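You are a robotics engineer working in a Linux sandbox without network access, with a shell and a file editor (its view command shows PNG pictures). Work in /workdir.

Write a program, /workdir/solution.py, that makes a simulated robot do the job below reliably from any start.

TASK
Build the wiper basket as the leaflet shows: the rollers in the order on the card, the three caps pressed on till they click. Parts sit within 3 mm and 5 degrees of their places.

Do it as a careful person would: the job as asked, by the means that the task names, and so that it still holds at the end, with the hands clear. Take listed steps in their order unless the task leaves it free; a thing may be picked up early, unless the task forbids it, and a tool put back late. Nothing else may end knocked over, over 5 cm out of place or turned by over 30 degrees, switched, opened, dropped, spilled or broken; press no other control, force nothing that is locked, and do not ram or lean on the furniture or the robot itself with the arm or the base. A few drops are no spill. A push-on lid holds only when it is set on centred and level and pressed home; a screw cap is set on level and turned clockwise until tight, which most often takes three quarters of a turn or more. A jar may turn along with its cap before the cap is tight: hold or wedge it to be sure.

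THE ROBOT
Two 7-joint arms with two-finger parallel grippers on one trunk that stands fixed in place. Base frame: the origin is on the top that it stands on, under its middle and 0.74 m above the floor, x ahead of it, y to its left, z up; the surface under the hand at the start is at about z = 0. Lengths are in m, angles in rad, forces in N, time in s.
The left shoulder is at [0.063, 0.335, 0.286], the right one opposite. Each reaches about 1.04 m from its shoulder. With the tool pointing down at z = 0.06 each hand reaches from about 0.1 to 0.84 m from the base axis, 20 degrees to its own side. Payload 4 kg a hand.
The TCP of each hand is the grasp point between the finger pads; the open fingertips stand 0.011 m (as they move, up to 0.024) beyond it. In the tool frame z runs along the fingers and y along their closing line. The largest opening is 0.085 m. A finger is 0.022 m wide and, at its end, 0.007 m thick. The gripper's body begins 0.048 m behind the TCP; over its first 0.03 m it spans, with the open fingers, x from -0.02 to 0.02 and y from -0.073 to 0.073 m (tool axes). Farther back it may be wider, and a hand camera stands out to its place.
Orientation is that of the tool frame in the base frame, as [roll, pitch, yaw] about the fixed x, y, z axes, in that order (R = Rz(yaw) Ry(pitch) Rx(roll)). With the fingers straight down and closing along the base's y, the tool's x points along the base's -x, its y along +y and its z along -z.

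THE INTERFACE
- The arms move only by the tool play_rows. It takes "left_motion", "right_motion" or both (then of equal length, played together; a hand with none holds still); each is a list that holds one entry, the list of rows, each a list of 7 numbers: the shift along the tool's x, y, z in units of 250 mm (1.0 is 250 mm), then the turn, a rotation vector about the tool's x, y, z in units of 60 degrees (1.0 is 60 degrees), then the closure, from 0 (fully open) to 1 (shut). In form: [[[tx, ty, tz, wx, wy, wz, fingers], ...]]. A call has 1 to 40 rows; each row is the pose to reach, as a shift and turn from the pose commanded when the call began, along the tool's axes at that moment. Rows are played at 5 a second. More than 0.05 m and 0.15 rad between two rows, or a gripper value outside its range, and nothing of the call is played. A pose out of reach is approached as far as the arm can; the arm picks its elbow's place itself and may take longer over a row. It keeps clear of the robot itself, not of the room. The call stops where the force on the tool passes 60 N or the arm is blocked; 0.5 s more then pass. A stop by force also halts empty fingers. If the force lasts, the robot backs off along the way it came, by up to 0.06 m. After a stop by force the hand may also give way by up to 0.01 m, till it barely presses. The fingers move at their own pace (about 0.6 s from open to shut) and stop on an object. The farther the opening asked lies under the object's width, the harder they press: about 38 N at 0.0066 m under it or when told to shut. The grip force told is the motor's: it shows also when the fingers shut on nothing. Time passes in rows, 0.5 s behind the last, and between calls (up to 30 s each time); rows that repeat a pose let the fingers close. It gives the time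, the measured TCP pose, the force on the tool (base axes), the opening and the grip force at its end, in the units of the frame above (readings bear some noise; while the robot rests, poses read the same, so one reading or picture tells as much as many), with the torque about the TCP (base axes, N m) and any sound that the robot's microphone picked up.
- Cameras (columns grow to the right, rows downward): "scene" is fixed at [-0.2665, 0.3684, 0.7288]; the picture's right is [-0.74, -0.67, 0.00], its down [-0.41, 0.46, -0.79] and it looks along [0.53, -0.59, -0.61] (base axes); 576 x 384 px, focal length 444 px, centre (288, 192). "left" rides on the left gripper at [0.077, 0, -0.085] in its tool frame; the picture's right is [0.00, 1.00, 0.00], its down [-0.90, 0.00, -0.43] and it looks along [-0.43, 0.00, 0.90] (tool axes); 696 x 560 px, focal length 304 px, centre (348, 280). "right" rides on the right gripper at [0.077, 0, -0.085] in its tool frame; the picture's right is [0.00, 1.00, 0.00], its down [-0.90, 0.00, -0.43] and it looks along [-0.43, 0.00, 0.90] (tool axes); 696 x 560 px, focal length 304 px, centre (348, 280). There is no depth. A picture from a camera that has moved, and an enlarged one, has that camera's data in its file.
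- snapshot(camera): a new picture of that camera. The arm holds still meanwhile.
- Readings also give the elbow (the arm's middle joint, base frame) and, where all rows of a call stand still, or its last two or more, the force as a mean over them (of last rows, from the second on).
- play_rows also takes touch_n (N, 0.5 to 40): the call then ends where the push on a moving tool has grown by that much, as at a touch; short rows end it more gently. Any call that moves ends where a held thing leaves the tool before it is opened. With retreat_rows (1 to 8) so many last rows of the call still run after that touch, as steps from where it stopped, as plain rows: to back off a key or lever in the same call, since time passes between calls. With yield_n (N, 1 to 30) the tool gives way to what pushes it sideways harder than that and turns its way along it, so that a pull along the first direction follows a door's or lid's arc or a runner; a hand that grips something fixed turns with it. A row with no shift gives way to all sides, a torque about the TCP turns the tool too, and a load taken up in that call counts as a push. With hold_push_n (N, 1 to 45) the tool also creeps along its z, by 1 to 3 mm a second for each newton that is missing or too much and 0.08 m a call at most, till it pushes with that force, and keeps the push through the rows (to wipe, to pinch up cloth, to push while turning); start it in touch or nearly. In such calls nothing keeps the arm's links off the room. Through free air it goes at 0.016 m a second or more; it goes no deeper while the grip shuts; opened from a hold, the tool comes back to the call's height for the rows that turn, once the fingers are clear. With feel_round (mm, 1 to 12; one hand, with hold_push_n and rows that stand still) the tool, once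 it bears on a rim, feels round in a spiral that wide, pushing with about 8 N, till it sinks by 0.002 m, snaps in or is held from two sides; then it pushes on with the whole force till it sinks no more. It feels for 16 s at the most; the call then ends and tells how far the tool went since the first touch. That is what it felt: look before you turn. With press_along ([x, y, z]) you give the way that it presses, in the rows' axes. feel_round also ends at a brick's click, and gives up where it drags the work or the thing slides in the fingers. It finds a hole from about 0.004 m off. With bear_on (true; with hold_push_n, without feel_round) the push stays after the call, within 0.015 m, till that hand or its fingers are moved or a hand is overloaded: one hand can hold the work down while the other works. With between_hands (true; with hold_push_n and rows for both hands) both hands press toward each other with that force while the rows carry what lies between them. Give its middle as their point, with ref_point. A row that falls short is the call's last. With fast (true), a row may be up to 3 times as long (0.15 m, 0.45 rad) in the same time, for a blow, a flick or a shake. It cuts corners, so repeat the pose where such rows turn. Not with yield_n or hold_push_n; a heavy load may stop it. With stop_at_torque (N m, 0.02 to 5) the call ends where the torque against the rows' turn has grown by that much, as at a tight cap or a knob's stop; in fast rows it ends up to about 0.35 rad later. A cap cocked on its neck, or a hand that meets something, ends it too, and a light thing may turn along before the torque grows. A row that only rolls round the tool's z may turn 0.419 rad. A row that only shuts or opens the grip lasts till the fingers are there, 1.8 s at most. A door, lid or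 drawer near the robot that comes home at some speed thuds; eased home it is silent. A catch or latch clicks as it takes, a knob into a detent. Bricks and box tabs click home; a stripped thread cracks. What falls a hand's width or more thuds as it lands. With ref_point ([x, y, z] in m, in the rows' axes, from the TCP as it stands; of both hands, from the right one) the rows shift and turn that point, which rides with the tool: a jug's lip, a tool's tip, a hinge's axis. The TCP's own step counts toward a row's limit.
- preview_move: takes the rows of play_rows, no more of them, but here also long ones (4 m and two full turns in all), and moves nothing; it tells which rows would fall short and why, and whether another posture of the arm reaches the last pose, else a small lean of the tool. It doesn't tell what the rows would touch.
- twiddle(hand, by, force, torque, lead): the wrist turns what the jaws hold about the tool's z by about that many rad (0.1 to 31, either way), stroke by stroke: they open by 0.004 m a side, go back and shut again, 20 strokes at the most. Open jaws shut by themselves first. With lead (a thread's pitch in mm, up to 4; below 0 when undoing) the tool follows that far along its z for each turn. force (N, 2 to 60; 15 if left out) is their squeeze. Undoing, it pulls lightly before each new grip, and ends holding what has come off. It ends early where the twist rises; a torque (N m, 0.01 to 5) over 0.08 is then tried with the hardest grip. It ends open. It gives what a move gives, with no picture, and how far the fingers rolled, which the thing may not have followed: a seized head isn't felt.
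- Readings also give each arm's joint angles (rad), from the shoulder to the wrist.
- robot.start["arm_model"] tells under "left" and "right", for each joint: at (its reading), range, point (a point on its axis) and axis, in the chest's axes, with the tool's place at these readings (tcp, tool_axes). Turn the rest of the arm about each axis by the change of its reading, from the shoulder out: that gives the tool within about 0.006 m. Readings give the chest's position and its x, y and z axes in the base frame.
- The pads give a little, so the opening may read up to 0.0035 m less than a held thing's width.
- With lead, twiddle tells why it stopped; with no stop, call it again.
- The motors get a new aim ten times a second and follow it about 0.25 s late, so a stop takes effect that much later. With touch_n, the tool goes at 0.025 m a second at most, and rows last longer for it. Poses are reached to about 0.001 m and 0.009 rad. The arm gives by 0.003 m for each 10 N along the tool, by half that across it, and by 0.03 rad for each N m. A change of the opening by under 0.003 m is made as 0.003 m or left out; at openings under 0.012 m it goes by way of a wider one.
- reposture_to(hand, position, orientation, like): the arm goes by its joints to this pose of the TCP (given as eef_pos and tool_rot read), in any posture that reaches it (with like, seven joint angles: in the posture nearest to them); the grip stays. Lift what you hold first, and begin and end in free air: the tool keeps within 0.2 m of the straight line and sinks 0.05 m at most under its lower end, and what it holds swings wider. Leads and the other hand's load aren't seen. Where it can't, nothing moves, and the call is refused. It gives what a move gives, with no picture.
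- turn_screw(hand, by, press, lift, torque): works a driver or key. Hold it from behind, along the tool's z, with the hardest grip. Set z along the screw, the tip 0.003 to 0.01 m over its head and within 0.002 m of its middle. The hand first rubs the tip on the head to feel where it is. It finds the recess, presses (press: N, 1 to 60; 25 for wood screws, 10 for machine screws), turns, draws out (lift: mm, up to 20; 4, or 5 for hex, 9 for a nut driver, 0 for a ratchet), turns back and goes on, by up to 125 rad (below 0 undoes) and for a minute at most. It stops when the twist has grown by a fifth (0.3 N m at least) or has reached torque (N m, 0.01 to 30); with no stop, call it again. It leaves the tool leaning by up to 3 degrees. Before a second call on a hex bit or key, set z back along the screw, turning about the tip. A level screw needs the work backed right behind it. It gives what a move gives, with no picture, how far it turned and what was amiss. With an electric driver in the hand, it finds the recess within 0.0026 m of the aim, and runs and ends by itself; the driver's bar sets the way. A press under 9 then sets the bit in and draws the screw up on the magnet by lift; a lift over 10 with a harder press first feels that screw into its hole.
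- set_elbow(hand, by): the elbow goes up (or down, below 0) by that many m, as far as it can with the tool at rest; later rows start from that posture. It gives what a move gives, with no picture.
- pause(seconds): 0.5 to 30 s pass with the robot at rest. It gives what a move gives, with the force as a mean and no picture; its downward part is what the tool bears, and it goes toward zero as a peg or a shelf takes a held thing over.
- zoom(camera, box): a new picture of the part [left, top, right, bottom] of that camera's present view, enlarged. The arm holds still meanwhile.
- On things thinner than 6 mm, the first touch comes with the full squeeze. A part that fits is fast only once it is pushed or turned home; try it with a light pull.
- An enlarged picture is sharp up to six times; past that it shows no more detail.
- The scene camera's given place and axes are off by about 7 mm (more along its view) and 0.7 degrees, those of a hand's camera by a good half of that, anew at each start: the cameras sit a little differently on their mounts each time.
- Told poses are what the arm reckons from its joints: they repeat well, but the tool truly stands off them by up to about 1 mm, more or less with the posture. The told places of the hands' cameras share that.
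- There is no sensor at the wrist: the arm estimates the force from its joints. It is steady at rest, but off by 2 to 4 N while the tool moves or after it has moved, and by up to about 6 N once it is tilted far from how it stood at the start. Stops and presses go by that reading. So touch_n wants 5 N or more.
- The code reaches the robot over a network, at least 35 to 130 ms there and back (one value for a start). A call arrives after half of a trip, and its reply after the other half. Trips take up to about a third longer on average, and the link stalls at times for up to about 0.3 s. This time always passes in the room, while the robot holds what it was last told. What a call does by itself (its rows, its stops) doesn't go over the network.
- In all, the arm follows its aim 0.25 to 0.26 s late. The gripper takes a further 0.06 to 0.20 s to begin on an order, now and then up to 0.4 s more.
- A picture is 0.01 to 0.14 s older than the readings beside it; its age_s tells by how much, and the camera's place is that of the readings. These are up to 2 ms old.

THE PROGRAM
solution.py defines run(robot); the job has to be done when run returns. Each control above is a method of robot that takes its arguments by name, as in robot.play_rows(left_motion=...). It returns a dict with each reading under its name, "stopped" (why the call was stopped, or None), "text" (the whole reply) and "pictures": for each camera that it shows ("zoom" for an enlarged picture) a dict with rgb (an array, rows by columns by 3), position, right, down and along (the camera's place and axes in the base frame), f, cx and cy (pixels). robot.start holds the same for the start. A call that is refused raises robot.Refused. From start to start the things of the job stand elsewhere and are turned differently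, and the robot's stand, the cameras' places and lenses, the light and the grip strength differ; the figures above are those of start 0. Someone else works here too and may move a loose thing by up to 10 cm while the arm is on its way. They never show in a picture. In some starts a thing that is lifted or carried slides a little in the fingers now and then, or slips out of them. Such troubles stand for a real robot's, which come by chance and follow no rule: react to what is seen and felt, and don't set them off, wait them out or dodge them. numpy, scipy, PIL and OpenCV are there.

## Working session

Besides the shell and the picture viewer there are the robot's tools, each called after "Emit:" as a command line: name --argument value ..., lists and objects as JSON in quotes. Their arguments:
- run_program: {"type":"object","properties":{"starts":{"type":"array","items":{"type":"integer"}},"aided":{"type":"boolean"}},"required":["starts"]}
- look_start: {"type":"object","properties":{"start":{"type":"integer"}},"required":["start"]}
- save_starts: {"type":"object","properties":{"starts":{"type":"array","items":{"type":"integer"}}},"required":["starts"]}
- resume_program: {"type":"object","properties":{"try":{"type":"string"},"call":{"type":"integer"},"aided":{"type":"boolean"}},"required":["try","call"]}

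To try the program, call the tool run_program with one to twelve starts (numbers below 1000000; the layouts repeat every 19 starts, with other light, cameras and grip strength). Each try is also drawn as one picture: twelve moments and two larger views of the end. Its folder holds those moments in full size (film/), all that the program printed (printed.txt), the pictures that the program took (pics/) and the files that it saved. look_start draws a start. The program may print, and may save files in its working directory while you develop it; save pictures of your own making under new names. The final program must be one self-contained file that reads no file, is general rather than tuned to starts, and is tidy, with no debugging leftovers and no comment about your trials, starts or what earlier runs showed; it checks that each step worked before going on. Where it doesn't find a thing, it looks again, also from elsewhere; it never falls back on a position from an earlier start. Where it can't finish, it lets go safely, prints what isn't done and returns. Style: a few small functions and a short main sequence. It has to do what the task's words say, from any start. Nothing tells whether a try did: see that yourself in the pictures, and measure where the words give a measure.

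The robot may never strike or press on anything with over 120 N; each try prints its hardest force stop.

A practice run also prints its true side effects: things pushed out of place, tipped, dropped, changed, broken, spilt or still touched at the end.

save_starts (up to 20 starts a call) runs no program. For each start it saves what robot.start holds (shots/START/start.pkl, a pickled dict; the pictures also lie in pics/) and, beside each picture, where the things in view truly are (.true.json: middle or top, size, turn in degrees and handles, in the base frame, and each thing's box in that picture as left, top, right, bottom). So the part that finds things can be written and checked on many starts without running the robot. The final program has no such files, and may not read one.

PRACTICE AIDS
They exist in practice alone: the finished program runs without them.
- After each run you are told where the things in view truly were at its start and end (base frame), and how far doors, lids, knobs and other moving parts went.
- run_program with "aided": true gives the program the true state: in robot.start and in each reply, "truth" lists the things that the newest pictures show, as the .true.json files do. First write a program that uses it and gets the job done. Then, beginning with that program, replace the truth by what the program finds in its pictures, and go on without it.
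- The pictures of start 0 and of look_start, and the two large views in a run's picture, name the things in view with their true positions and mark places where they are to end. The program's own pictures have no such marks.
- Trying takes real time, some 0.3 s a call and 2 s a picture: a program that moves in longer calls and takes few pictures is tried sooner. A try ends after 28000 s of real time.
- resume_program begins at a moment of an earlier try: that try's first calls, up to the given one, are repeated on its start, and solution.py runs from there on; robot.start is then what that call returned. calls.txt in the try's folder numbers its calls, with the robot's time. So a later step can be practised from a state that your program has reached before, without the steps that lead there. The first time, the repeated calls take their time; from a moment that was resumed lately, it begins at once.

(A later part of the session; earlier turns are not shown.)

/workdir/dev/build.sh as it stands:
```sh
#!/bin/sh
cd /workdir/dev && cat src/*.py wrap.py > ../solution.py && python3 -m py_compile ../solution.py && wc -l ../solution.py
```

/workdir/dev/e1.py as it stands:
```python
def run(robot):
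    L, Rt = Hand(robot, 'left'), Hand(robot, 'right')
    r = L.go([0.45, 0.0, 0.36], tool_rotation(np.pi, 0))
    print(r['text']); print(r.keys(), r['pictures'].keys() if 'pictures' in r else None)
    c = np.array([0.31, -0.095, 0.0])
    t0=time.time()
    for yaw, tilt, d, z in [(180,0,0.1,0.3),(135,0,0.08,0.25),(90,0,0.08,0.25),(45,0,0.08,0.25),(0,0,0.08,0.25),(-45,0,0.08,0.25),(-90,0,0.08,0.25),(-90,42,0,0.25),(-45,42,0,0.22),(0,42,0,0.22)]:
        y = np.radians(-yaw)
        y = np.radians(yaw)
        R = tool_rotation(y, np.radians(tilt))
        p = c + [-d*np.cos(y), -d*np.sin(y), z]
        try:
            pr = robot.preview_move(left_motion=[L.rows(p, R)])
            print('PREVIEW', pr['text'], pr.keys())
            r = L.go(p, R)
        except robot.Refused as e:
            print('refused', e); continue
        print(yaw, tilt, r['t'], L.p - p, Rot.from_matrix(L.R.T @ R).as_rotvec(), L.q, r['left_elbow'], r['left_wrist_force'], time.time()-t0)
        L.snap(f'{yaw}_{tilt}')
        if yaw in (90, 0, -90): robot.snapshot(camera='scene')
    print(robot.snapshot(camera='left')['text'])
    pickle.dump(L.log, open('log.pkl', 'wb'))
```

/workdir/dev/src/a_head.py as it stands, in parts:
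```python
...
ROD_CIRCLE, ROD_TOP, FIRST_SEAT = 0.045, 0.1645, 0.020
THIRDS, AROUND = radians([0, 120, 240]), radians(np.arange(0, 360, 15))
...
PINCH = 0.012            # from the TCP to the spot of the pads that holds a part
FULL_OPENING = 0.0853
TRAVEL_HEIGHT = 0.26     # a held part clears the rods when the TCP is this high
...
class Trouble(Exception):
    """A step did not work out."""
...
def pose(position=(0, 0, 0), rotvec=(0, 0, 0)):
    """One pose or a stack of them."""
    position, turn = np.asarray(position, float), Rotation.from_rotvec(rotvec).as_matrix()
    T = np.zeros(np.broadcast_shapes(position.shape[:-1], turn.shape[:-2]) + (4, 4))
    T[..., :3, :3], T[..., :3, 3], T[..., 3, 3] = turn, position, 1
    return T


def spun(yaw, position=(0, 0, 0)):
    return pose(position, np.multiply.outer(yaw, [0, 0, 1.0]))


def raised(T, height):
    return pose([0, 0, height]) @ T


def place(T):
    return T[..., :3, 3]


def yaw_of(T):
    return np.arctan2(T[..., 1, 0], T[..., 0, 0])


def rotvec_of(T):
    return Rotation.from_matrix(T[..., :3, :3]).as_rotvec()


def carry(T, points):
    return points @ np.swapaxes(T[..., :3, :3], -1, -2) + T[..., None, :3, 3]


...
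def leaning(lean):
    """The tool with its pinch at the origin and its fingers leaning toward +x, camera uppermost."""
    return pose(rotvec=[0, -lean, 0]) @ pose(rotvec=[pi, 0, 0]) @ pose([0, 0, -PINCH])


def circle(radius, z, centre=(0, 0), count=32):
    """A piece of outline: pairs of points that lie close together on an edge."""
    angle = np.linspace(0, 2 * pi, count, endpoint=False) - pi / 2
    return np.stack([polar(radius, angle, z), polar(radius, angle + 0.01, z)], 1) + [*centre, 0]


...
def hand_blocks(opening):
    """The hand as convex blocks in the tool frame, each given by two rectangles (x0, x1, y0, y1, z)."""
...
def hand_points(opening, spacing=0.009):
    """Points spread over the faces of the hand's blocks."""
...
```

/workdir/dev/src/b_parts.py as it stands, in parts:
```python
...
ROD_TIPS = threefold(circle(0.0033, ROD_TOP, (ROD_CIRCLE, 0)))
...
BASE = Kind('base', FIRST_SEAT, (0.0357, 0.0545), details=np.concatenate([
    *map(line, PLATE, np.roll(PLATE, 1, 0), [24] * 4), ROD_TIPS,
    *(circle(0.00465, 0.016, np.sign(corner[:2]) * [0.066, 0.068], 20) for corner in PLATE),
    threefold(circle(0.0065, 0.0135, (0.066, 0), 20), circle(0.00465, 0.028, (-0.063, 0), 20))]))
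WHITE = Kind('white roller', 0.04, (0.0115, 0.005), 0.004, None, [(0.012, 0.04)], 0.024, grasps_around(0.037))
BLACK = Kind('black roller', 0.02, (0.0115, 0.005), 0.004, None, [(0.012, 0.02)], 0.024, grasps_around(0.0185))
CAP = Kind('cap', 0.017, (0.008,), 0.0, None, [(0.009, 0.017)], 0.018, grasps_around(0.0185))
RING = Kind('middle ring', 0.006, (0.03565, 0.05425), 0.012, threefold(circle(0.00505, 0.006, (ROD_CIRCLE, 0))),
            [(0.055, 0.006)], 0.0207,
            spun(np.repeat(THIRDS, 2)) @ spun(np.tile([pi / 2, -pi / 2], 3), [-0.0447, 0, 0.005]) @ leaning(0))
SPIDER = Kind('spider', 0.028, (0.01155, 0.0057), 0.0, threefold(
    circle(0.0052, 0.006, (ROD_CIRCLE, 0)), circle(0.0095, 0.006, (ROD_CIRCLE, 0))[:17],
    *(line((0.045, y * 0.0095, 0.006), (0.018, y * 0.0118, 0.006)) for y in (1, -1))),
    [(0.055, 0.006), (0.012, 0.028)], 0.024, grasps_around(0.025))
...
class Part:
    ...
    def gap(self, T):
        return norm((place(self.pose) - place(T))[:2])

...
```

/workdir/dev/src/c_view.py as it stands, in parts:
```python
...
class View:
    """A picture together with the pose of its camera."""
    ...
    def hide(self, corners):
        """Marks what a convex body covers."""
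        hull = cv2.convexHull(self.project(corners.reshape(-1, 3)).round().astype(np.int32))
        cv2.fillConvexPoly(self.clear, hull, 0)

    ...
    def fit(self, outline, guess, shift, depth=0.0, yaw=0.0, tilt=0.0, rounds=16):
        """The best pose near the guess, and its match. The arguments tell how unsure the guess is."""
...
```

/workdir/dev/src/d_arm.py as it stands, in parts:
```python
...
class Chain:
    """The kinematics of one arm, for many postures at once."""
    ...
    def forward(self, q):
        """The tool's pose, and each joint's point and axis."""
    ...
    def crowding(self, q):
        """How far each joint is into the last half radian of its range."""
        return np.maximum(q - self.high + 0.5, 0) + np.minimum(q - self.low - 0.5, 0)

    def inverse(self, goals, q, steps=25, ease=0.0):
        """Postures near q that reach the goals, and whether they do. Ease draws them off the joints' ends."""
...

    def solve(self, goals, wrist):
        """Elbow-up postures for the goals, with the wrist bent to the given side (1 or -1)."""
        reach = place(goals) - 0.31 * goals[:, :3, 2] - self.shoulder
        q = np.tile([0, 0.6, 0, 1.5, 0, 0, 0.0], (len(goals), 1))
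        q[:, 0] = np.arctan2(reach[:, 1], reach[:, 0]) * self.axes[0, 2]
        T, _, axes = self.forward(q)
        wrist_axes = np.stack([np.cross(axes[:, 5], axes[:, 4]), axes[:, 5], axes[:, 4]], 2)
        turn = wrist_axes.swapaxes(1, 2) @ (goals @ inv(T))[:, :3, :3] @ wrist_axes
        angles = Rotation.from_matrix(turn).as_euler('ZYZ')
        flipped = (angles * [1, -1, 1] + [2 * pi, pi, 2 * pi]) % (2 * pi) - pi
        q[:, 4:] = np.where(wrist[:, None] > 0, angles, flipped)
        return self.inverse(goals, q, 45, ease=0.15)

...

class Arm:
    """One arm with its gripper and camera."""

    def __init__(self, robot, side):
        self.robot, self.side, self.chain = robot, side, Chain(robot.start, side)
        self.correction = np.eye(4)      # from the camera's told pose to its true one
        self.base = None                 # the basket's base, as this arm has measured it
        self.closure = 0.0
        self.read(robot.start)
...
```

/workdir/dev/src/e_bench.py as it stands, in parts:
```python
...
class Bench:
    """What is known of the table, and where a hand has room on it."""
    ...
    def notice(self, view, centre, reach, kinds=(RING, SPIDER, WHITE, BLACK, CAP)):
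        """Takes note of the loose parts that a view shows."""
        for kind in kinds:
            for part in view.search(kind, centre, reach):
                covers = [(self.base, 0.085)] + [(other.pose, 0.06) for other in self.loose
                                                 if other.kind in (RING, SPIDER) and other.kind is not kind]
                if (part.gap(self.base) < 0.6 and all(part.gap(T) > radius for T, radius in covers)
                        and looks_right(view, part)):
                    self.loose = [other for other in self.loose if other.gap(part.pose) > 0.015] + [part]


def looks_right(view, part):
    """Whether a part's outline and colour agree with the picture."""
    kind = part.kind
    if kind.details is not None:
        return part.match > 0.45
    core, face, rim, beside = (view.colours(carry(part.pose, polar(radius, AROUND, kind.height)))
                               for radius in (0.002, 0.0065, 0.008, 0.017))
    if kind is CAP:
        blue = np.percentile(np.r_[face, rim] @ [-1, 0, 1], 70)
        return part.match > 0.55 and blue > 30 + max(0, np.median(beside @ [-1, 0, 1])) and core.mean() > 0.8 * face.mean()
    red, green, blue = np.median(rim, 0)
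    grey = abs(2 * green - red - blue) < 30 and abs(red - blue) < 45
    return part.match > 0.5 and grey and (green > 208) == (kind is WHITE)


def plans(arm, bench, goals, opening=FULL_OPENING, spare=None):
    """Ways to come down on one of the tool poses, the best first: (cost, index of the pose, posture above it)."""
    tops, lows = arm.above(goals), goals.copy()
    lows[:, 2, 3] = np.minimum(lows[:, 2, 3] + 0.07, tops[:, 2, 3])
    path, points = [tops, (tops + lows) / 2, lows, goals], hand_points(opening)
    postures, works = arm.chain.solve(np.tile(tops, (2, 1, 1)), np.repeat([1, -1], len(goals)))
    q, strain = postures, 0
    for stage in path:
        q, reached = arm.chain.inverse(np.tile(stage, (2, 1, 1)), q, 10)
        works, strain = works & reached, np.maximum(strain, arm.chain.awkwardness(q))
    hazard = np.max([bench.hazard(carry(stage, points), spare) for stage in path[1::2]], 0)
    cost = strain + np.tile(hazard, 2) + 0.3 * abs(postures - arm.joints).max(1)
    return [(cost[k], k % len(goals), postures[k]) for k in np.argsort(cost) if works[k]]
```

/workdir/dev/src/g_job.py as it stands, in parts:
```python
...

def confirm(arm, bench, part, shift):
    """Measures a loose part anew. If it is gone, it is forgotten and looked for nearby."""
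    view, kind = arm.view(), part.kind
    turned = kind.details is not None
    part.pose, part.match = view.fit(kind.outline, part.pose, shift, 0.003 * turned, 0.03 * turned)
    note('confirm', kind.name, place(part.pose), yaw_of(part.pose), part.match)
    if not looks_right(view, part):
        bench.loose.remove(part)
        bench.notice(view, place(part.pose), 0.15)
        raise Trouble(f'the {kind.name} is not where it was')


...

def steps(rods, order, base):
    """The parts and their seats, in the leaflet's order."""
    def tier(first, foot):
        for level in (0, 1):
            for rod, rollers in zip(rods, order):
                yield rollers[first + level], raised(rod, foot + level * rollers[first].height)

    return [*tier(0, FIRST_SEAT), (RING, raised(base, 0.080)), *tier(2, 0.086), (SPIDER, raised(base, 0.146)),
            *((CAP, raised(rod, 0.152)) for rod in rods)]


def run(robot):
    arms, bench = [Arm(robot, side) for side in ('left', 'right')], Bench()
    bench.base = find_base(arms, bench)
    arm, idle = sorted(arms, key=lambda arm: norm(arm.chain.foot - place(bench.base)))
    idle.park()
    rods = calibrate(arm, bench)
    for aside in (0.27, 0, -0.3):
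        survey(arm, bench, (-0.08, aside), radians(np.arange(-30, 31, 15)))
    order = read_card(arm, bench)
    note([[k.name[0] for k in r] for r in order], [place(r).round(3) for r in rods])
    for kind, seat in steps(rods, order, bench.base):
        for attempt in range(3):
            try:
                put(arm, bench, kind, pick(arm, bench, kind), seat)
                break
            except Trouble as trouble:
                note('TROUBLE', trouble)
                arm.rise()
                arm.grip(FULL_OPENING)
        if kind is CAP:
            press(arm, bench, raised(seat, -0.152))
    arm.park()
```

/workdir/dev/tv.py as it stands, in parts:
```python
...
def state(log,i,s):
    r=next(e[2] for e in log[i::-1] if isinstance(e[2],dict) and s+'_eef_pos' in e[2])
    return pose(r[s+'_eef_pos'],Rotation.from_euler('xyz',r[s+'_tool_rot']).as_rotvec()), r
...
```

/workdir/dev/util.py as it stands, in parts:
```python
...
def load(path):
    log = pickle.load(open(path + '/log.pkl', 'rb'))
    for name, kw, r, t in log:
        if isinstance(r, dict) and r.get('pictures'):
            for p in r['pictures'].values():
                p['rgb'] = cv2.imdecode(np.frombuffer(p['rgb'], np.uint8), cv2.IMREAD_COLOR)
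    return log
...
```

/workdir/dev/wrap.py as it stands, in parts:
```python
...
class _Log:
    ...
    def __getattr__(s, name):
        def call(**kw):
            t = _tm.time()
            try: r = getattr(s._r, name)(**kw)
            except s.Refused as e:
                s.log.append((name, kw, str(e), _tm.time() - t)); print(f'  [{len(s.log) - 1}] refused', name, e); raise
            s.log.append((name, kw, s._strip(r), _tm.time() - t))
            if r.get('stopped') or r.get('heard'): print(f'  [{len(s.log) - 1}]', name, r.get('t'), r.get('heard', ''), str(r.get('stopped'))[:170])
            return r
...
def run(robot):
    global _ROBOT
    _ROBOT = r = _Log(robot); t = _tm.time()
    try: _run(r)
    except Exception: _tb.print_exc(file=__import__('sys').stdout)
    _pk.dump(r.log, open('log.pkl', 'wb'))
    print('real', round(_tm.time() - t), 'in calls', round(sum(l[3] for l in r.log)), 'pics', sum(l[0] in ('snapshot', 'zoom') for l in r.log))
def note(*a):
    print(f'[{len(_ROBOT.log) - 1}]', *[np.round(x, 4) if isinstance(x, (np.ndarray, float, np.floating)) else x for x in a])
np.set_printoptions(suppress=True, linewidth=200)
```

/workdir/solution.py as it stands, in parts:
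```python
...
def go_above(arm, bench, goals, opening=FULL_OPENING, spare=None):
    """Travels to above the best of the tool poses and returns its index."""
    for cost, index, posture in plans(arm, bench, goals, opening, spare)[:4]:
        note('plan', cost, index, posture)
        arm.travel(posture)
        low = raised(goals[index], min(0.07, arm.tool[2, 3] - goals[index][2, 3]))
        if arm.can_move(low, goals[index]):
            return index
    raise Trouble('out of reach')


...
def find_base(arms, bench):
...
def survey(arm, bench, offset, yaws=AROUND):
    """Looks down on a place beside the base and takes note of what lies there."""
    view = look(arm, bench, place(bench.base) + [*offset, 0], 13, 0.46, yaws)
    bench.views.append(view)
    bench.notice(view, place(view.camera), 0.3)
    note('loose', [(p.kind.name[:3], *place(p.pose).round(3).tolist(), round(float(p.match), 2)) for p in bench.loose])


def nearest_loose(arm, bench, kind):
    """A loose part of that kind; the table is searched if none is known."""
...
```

```bash
cd /workdir/dev && python3 - <<'E'
s=open('src/d_arm.py').read()
i=s.index('    def solve('); j=s.index('class Arm:')
s=s[:i]+'''    def solve(self, goals):
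        """Elbow-up postures for the goals, and whether they reach them."""
        reach = place(goals) - 0.31 * goals[:, :3, 2] - self.shoulder
        q = np.tile([0, 0.6, 0, 1.5, 0, 0, 0.0], (len(goals), 1))
        q[:, 0] = np.arctan2(reach[:, 1], reach[:, 0]) * self.axes[0, 2]
        T, _, axes = self.forward(q)
        wrist = np.stack([np.cross(axes[:, 5], axes[:, 4]), axes[:, 5], axes[:, 4]], 2)
        q[:, 4:] = Rotation.from_matrix(wrist.swapaxes(1, 2) @ (goals @ inv(T))[:, :3, :3] @ wrist).as_euler('ZYZ')
        return self.inverse(goals, q, 45, ease=0.15)

    def awkwardness(self, q):
        straight = np.maximum(0.6 - q[:, 5], 0)
        return 12 * (self.crowding(q) ** 2).sum(1) + 2 * q[:, 2] ** 2 + 0.2 * q[:, 4] ** 2 + 20 * straight ** 2


class Arm:
    """One arm with its gripper and camera."""

    def __init__(self, robot, side):
        self.robot, self.side, self.chain = robot, side, Chain(robot.start, side)
        self.correction = np.eye(4)      # from the camera's told pose to its true one
        self.closure, self.heard = 0.0, ''
        self.read(robot.start)
        self.mount = inv(self.tool) @ View(robot.start['pictures'][side]).told

    def read(self, reply, aim=None):
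        """Takes in the readings. The commanded pose is the aim where that was reached, else the measured one."""
        turn = Rotation.from_euler('xyz', reply[self.side + '_tool_rot'])
        self.tool = self.commanded = pose(reply[self.side + '_eef_pos'], turn.as_rotvec())
        self.joints = np.array(reply[self.side + '_joint angles'])
        self.opening = reply[self.side + '_opening']
        self.force = np.array(reply[self.side + '_wrist_force'])
        self.heard += str(reply.get('heard') or '')
        if aim is not None and not reply['stopped'] and norm(place(aim) - place(self.tool)) < 0.002:
            self.commanded = between(aim, self.tool, 0.25)
        return reply['stopped']

    def rows(self, poses):
        change = inv(self.commanded) @ poses
        rows = np.c_[place(change) / 0.25, rotvec_of(change) / (pi / 3), np.full(len(poses), self.closure)]
        return {self.side + '_motion': [rows.tolist()]}

    def play(self, *goals, **options):
        """Goes through the goals in straight lines. Returns why it stopped short, if it did."""
        path = [self.commanded]
        for goal in goals:
            change = inv(path[-1]) @ goal
            count = 1 + int(max(norm(place(change)) / 0.04, norm(rotvec_of(change)) / 0.115))
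            path += list(between(path[-1], goal, np.linspace(0, 1, count + 1)[1:, None]))
        for first in range(1, len(path), 20):
            poses = np.array(path[first:first + 20])
            if stopped := self.read(self.robot.play_rows(**self.rows(poses), **options), poses[-1]):
                return stopped

    def move(self, *goals):
        if stopped := self.play(*goals):
            raise Trouble(stopped)
        if norm(place(self.tool) - place(goals[-1])) > 0.01:
            raise Trouble(f'the {self.side} arm fell short')

    def push(self, force, **options):
        """Presses straight down on what the hand touches."""
        if 'feel_round' in options:
            options['press_along'] = (-self.commanded[2, :3]).tolist()
        self.play(self.commanded, hold_push_n=force, **options)

    def can_move(self, *goals):
        return 'fall short' not in self.robot.preview_move(**self.rows(np.array(goals)))['text']

    def grip(self, opening, wait=True):
        """Sets the opening, at once or along with the next move."""
        self.closure = float(np.clip(1 - opening / FULL_OPENING, 0, 1))
        if wait:
            self.play(self.commanded)

    def above(self, T):
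        """The pose at travel height over T, moved off the arm's own column."""
        out = (place(T) - self.chain.foot) * [1, 1, 0]
        shift = out * np.maximum(0, 0.25 / norm(out, axis=-1, keepdims=True) - 1)
        shift[..., 2] = np.maximum(0, TRAVEL_HEIGHT - T[..., 2, 3])
        return pose(shift) @ T

    def rise(self):
        if self.tool[2, 3] < TRAVEL_HEIGHT - 0.01:
            self.move(lifted(self.commanded), self.above(self.commanded))

    def travel(self, posture):
        """Goes to a posture along the joints' direct way, lifted clear of the card and the leaflet."""
        self.rise()
        count = 1 + int(abs(posture - self.joints).max() / 0.4)
        path = self.chain.forward(np.linspace(self.joints, posture, count + 1)[1:])[0]
        path[:-1, 2, 3] = np.maximum(path[:-1, 2, 3], TRAVEL_HEIGHT + 0.04)
        self.move(*path)
        note('drift', (self.joints - posture).round(2))
        if abs(posture - self.joints).max() > 0.3:
            with suppress(self.robot.Refused):
                self.read(self.robot.reposture_to(
                    hand=self.side, position=place(path[-1]).tolist(), like=posture.tolist(),
                    orientation=Rotation.from_matrix(path[-1][:3, :3]).as_euler('xyz').tolist()), path[-1])

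    def park(self):
        """Turns the arm out to its own side."""
        out = np.sign(self.chain.foot[1]) * self.chain.axes[0, 2] * 1.35
        self.travel(np.array([out, 0.05, 0, 1.45, 0, 1.6, self.joints[6].clip(-2.5, 2.5)]))

    def view(self, picture=None):
        view = View(picture or self.robot.snapshot(camera=self.side)['pictures'][self.side], self.correction)
        for block in hand_blocks(self.opening)[:5]:
            view.hide(carry(self.tool, block))
        return view
'''
open('src/d_arm.py','w').write(s)

s=open('src/a_head.py').read()
s=s.replace('''def place(T):''','''def lifted(T):
    """The pose from which a hand comes straight down to T."""
    height = np.clip(TRAVEL_HEIGHT - T[..., 2, 3], 0, 0.07)
    return pose(np.multiply.outer(height, [0, 0, 1.0])) @ T


def between(a, b, share):
    change = inv(a) @ b
    return a @ pose(share * place(change), share * rotvec_of(change))


def place(T):''')
open('src/a_head.py','w').write(s)

s=open('src/b_parts.py').read()
s=s.replace('(0.0115, 0.005)','(0.01115, 0.00555)')
open('src/b_parts.py','w').write(s)

s=open('src/e_bench.py').read()
i=s.index('def plans(')
s=s[:i]+'''def plans(arm, bench, goals, opening=FULL_OPENING, spare=None):
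    """Ways to come down on one of the tool poses, the best first: (cost, index of the pose, posture above it)."""
    tops, lows, points = arm.above(goals), lifted(goals), hand_points(opening)
    path = [(tops + lows) / 2, lows, goals]
    postures, works = arm.chain.solve(tops)
    q, strain = postures, arm.chain.awkwardness(postures)
    for stage in path:
        q, reached = arm.chain.inverse(stage, q, 10)
        works, strain = works & reached, np.maximum(strain, arm.chain.awkwardness(q))
    hazard = np.max([bench.hazard(carry(stage, points), spare) for stage in path[::2]], 0)
    cost = strain + hazard + 0.5 * abs(postures - arm.joints).max(1)
    return [(cost[k], k, postures[k]) for k in np.argsort(cost) if works[k]]
'''
i=s.index('                covers ='); j=s.index('def looks_right')
s=s[:i]+'''                if 0.085 < part.gap(self.base) < 0.6 and looks_right(view, part):
                    self.loose = [other for other in self.loose if other.gap(part.pose) > 0.015] + [part]
        wide = [part for part in self.loose if part.kind in (RING, SPIDER)]
        self.loose = [part for part in self.loose if part in wide or all(part.gap(w.pose) > 0.056 for w in wide)]


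'''+s[j:]
s=s.replace("self.loose = [other for other in self.loose if other.gap(part.pose) > 0.015] + [part]",
 "self.loose = [other for other in self.loose\n                                  if other.gap(part.pose) > 0.015 or other.kind.bulk[0] > kind.bulk[0] > (0.05,) or (other.kind in (RING, SPIDER) and other.kind is not kind)] + [part]".replace(" or other.kind.bulk[0] > kind.bulk[0] > (0.05,)",""))
open('src/e_bench.py','w').write(s)

s=open('src/f_look.py').read()
s=s.replace('''        low = raised(goals[index], min(0.07, arm.tool[2, 3] - goals[index][2, 3]))
        if arm.can_move(low, goals[index]):''','''        if goals[index][2, 3] >= TRAVEL_HEIGHT or arm.can_move(lifted(goals[index]), goals[index]):''')
s=s.replace("    note('loose', [(p.kind.name[:3], *place(p.pose).round(3).tolist(), round(float(p.match), 2)) for p in bench.loose])","    note('loose', ' '.join('%s(%.0f,%.0f)%.2f' % (p.kind.name[0], *(1000 * place(p.pose)[:2]), p.match) for p in bench.loose))")
open('src/f_look.py','w').write(s)

s=open('src/g_job.py').read()
i=s.index('def confirm('); j=s.index('def steps(')
s=s[:i]+'''def confirm(arm, bench, part, close):
    """Measures a loose part anew. If it is gone, it is forgotten and looked for nearby."""
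    view, kind = arm.view(), part.kind
    turned = kind.details is not None
    part.pose, part.match = view.fit(kind.outline, part.pose, 0.0015 if close else 0.003, 0.003 * turned, 0.03 * turned)
    note('confirm', kind.name, close, place(part.pose), yaw_of(part.pose), part.match)
    if not (part.match > 0.45 if close else looks_right(view, part)):
        bench.loose.remove(part)
        bench.notice(view, place(part.pose), 0.15)
        raise Trouble(f'the {kind.name} is not where it was')


def holds(arm, kind):
    return arm.closure == 1 and abs(arm.opening - kind.width + 0.0005) < 0.003


def pick(arm, bench, kind):
    """Picks up a part of that kind and returns its pose in the tool frame."""
    arm.grip(FULL_OPENING, wait=False)
    part, gape = nearest_loose(arm, bench, kind), kind.width + (0.006 if kind is RING else 0.011)
    grasp = kind.grasps[go_above(arm, bench, part.pose @ kind.grasps, gape, part.pose)]
    confirm(arm, bench, part, close=False)
    arm.grip(gape, wait=False)
    arm.move(lifted(part.pose @ grasp))
    confirm(arm, bench, part, close=True)
    arm.move(raised(part.pose @ grasp, 0.03))
    if arm.play(part.pose @ grasp, touch_n=10):
        raise Trouble(f'something is in the way of the {kind.name}')
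    arm.grip(0)
    note('gripped', arm.opening, arm.force)
    if not holds(arm, kind):
        arm.grip(gape)
        raise Trouble(f'the fingers missed the {kind.name}')
    bench.loose.remove(part)
    return inv(arm.tool) @ part.pose


def aim(arm, bench, kind, hold, entry):
    """Hovers beside the rods and sees both the part and them. Returns the hold and the entry as measured."""
    goal = raised(entry, 0.012) @ inv(hold)
    back = goal[:3, 0] * [1, 1, 0]
    arm.move(pose(-0.025 * back / norm(back)) @ goal)
    view, turned = arm.view(), kind.details is not None
    outline = (kind.outline if turned else np.concatenate([circle(0.007, 0.017), circle(0.009, 0.015)]) if kind is CAP
               else np.concatenate([kind.outline, circle(0.00455, 0.001)]))
    held, match = view.fit(outline, arm.tool @ hold, 0.001, 0.002, 0.02 * turned, 0.02 * (kind is not CAP), rounds=25)
    base, seen = view.fit(np.concatenate([BASE.outline, ROD_TIPS, ROD_TIPS]), bench.base, 0.0006)
    change = inv(arm.tool @ hold) @ held
    note('aim', match, (1000 * place(change)).round(1), np.degrees(rotvec_of(change)).round(1), 'base', seen, (1000 * (place(base) - place(bench.base)))[:2].round(2), arm.opening)
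    return inv(arm.tool) @ held, base @ inv(bench.base) @ entry


def put(arm, bench, kind, hold, seat):
    """Threads the held part onto its rod or rods, lowers it to its seat and lets go."""
    seats = seat @ spun(AROUND if kind.details is None else THIRDS)
    short = max(0, 0.058 - (seat @ inv(hold) @ pose([0, 0, PINCH]))[2, 3])
    short *= short > 0.004
    arm.rise()
    seat = seats[go_above(arm, bench, raised(seats, short) @ inv(hold), kind.width + 0.008, seat)]
    hold, entry = aim(arm, bench, kind, hold, raised(seat, ROD_TOP - seat[2, 3]))
    lowest = raised(entry, seat[2, 3] - ROD_TOP + (short or -0.006)) @ inv(hold)
    arm.move(raised(entry, 0.004) @ inv(hold))
    touched = arm.play(lowest, touch_n=12)
    left = (arm.tool @ hold)[2, 3] - seat[2, 3]
    note('lowered', (1000 * (place(arm.tool @ hold) - place(seat))).round(1), short, bool(touched))
    if holds(arm, kind) and left > short + 0.005:
        arm.push(10, feel_round=3)
        note('felt', (1000 * (place(arm.tool @ hold) - place(seat))).round(1))
        touched = arm.play(pose((place(arm.tool) - place(lowest)) * [1, 1, 0]) @ lowest, touch_n=15)
        left = (arm.tool @ hold)[2, 3] - seat[2, 3]
        note('lowered', (1000 * (place(arm.tool @ hold) - place(seat))).round(1), short, bool(touched))
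    if left > short + 0.005:
        raise Trouble(f'the {kind.name} did not go down to its seat')
    arm.grip(kind.width + 0.008)
    arm.rise()
    view = arm.view()
    found, match = view.fit(kind.outline, seat, 0.0007)
    note('seated', match, (1000 * (place(found) - place(seat))).round(1))
    bench.built.append(Part(kind, seat))


def press(arm, bench, seat):
    """Presses a cap home with the closed fingertips."""
    goals = raised(seat, CAP.height) @ spun(AROUND, [0, 0, 0.0245 - PINCH]) @ leaning(0)
    arm.grip(0, wait=False)
    goal = goals[go_above(arm, bench, goals, 0.0, seat)]
    arm.move(raised(goal, 0.01))
    arm.play(raised(goal, -0.006), touch_n=6)
    for force in (25, 45):
        arm.push(force)
        note('press', force, (1000 * (place(arm.tool) - place(goal))).round(1), arm.force, arm.heard)
        if 'snap' in arm.heard:
            break
    arm.rise()


def mount(arm, bench, kind, seat):
    """Brings one part to its seat, and tries again after a mishap."""
    hold, arm.heard = None, ''
    for _ in range(6):
        try:
            if not holds(arm, kind):
                hold = pick(arm, bench, kind)
            return put(arm, bench, kind, hold, seat)
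        except Trouble as trouble:
            note('TROUBLE', str(trouble)[:100])
            if str(trouble).startswith('no '):
                raise
            with suppress(Trouble):
                arm.rise()
            if 'left the tool' in str(trouble):
                arm.grip(FULL_OPENING)
                arm.view()
    raise Trouble(f'the {kind.name} could not be put in place')


'''+s[j:]
i=s.index('    for kind, seat in steps(')
s=s[:i]+'''    for kind, seat in steps(rods, order, bench.base):
        mount(arm, bench, kind, seat)
        if kind is CAP:
            press(arm, bench, seat)
    arm.park()
    note('DONE')
'''
open('src/g_job.py','w').write(s)
s=open('wrap.py').read()
s=s.replace('''def note(*a):
    print(f'[{len(_ROBOT.log) - 1}]', *[np.round(x, 4) if isinstance(x, (np.ndarray, float, np.floating)) else x for x in a])''',
'''_NOTES = []
def note(*a):
    _NOTES.append(' '.join(map(str, [f'[{len(_ROBOT.log) - 1}]', *[np.round(x, 4) if isinstance(x, (np.ndarray, float, np.floating)) else x for x in a]])))''')
s=s.replace("print(f'  [{len(s.log) - 1}] refused', name, e)","note('refused', name, e)").replace("print(f'  [{len(s.log) - 1}]', name, r.get('t'), r.get('heard', ''), str(r.get('stopped'))[:170])","note('  EVENT', name, r.get('t'), r.get('heard', ''), str(r.get('stopped'))[:100])")
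s=s.replace("except Exception: _tb.print_exc(file=__import__('sys').stdout)","except Exception as e: note(_tb.format_exc()); print('EXC', repr(e)[:100])")
s=s.replace("    print('real'","    open('notes.txt', 'w').write('\\n'.join(_NOTES) + '\\n')\n    print('troubles', sum('TROUBLE' in n for n in _NOTES), 'real'")
open('wrap.py','w').write(s)
E
sed -n '/def notice/,/^def looks/p' src/e_bench.py; ./build.sh
```

```text
    def notice(self, view, centre, reach, kinds=(RING, SPIDER, WHITE, BLACK, CAP)):
        """Takes note of the loose parts that a view shows."""
        for kind in kinds:
            for part in view.search(kind, centre, reach):
                if 0.085 < part.gap(self.base) < 0.6 and looks_right(view, part):
                    self.loose = [other for other in self.loose
                                  if other.gap(part.pose) > 0.015 or (other.kind in (RING, SPIDER) and other.kind is not kind)] + [part]
        wide = [part for part in self.loose if part.kind in (RING, SPIDER)]
        self.loose = [part for part in self.loose if part in wide or all(part.gap(w.pose) > 0.056 for w in wide)]


def looks_right(view, part):
837 ../solution.py
```

```bash
cd /workdir/dev && python3 - <<'E'
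s=open('src/e_bench.py').read()
s=s.replace('''                    self.loose = [other for other in self.loose
                                  if other.gap(part.pose) > 0.015 or (other.kind in (RING, SPIDER) and other.kind is not kind)] + [part]
''','''                    self.loose = [old for old in self.loose if old.kind is not kind or old.gap(part.pose) > 0.015]
                    self.loose.append(part)
''')
s=s.replace('''        self.loose = [part for part in self.loose if part in wide or all(part.gap(w.pose) > 0.056 for w in wide)]''','''        self.loose = [part for part in self.loose
                      if part.kind not in (WHITE, BLACK) or all(part.gap(other.pose) > 0.06 for other in wide)]''')
open('src/e_bench.py','w').write(s)
E
./build.sh
cat > mock.py <<'E'
# kinematic stand-in: replays no pictures, only checks that travel/plan code runs
from tv import *
def note(*a): print(*a)
class R:
    Refused=RuntimeError
    def __init__(s,L):
        s.start=pickle.load(open(f'../shots/{L}/start.pkl','rb')); s.state=dict(s.start); s.ch={k:Chain(s.start,k) for k in('left','right')}
    def play_rows(s,**k):
        side='left' if 'left_motion' in k else 'right'; rows=np.array(k[side+'_motion'][0])
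        d=np.diff(np.r_[np.zeros((1,7)),rows],axis=0); assert norm(d[:,:3],axis=1).max()*.25<.05 and norm(d[:,3:6],axis=1).max()*pi/3<.15
        T=pose(s.state[side+'_eef_pos'],Rotation.from_euler('xyz',s.state[side+'_tool_rot']).as_rotvec()); q=np.array([s.state[side+'_joint angles']])
        for r in rows:
            G=T@pose(r[:3]*.25,r[3:6]*pi/3); q,ok=s.ch[side].inverse(G[None],q,10)
        s.state.update({side+'_eef_pos':place(G),side+'_tool_rot':Rotation.from_matrix(G[:3,:3]).as_euler('xyz'),side+'_joint angles':q[0],'stopped':None}); print('rows',len(rows),ok); return s.state
    def preview_move(s,**k): return {'text':''}
    def reposture_to(s,**k): print('reposture'); s.state[k['hand']+'_joint angles']=k['like']; return s.state
r=R(0); arms=[Arm(r,s) for s in ('left','right')]; b=Bench()
import tv; tv.note=note
b.base=find_base(arms,b); arms[0].park(); a=arms[1]
for g in ([.23,-.29,.004],[.22,.06,.004]):
    G=pose(g)@WHITE.grasps; i=go_above(a,b,G,.035); a.move(lifted(G[i]),G[i]); a.push(10,feel_round=3)
E
python3 mock.py
```

```text
838 ../solution.py
rows 20 [ True]
rows 6 [ True]
drift [ 0.5  -0.01  0.53  0.01 -0.02  0.    0.03]
reposture
plan 2.0605921372609792 14 [ 0.63   0.452  0.38   1.708  0.026  1.684 -2.851]
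rows 9 [ True]
drift [ 0.41  0.16  0.68  0.01 -0.17  0.02  0.36]
reposture
rows 6 [ True]
rows 1 [ True]
plan 0.5962426905808366 22 [ 1.607  0.542  0.     1.522  0.577  1.508 -2.297]
rows 6 [ True]
rows 20 [ True]
rows 1 [ True]
drift [-0.14  0.01 -0.22 -0.01  0.08  0.06 -0.08]
rows 6 [ True]
rows 1 [ True]
```

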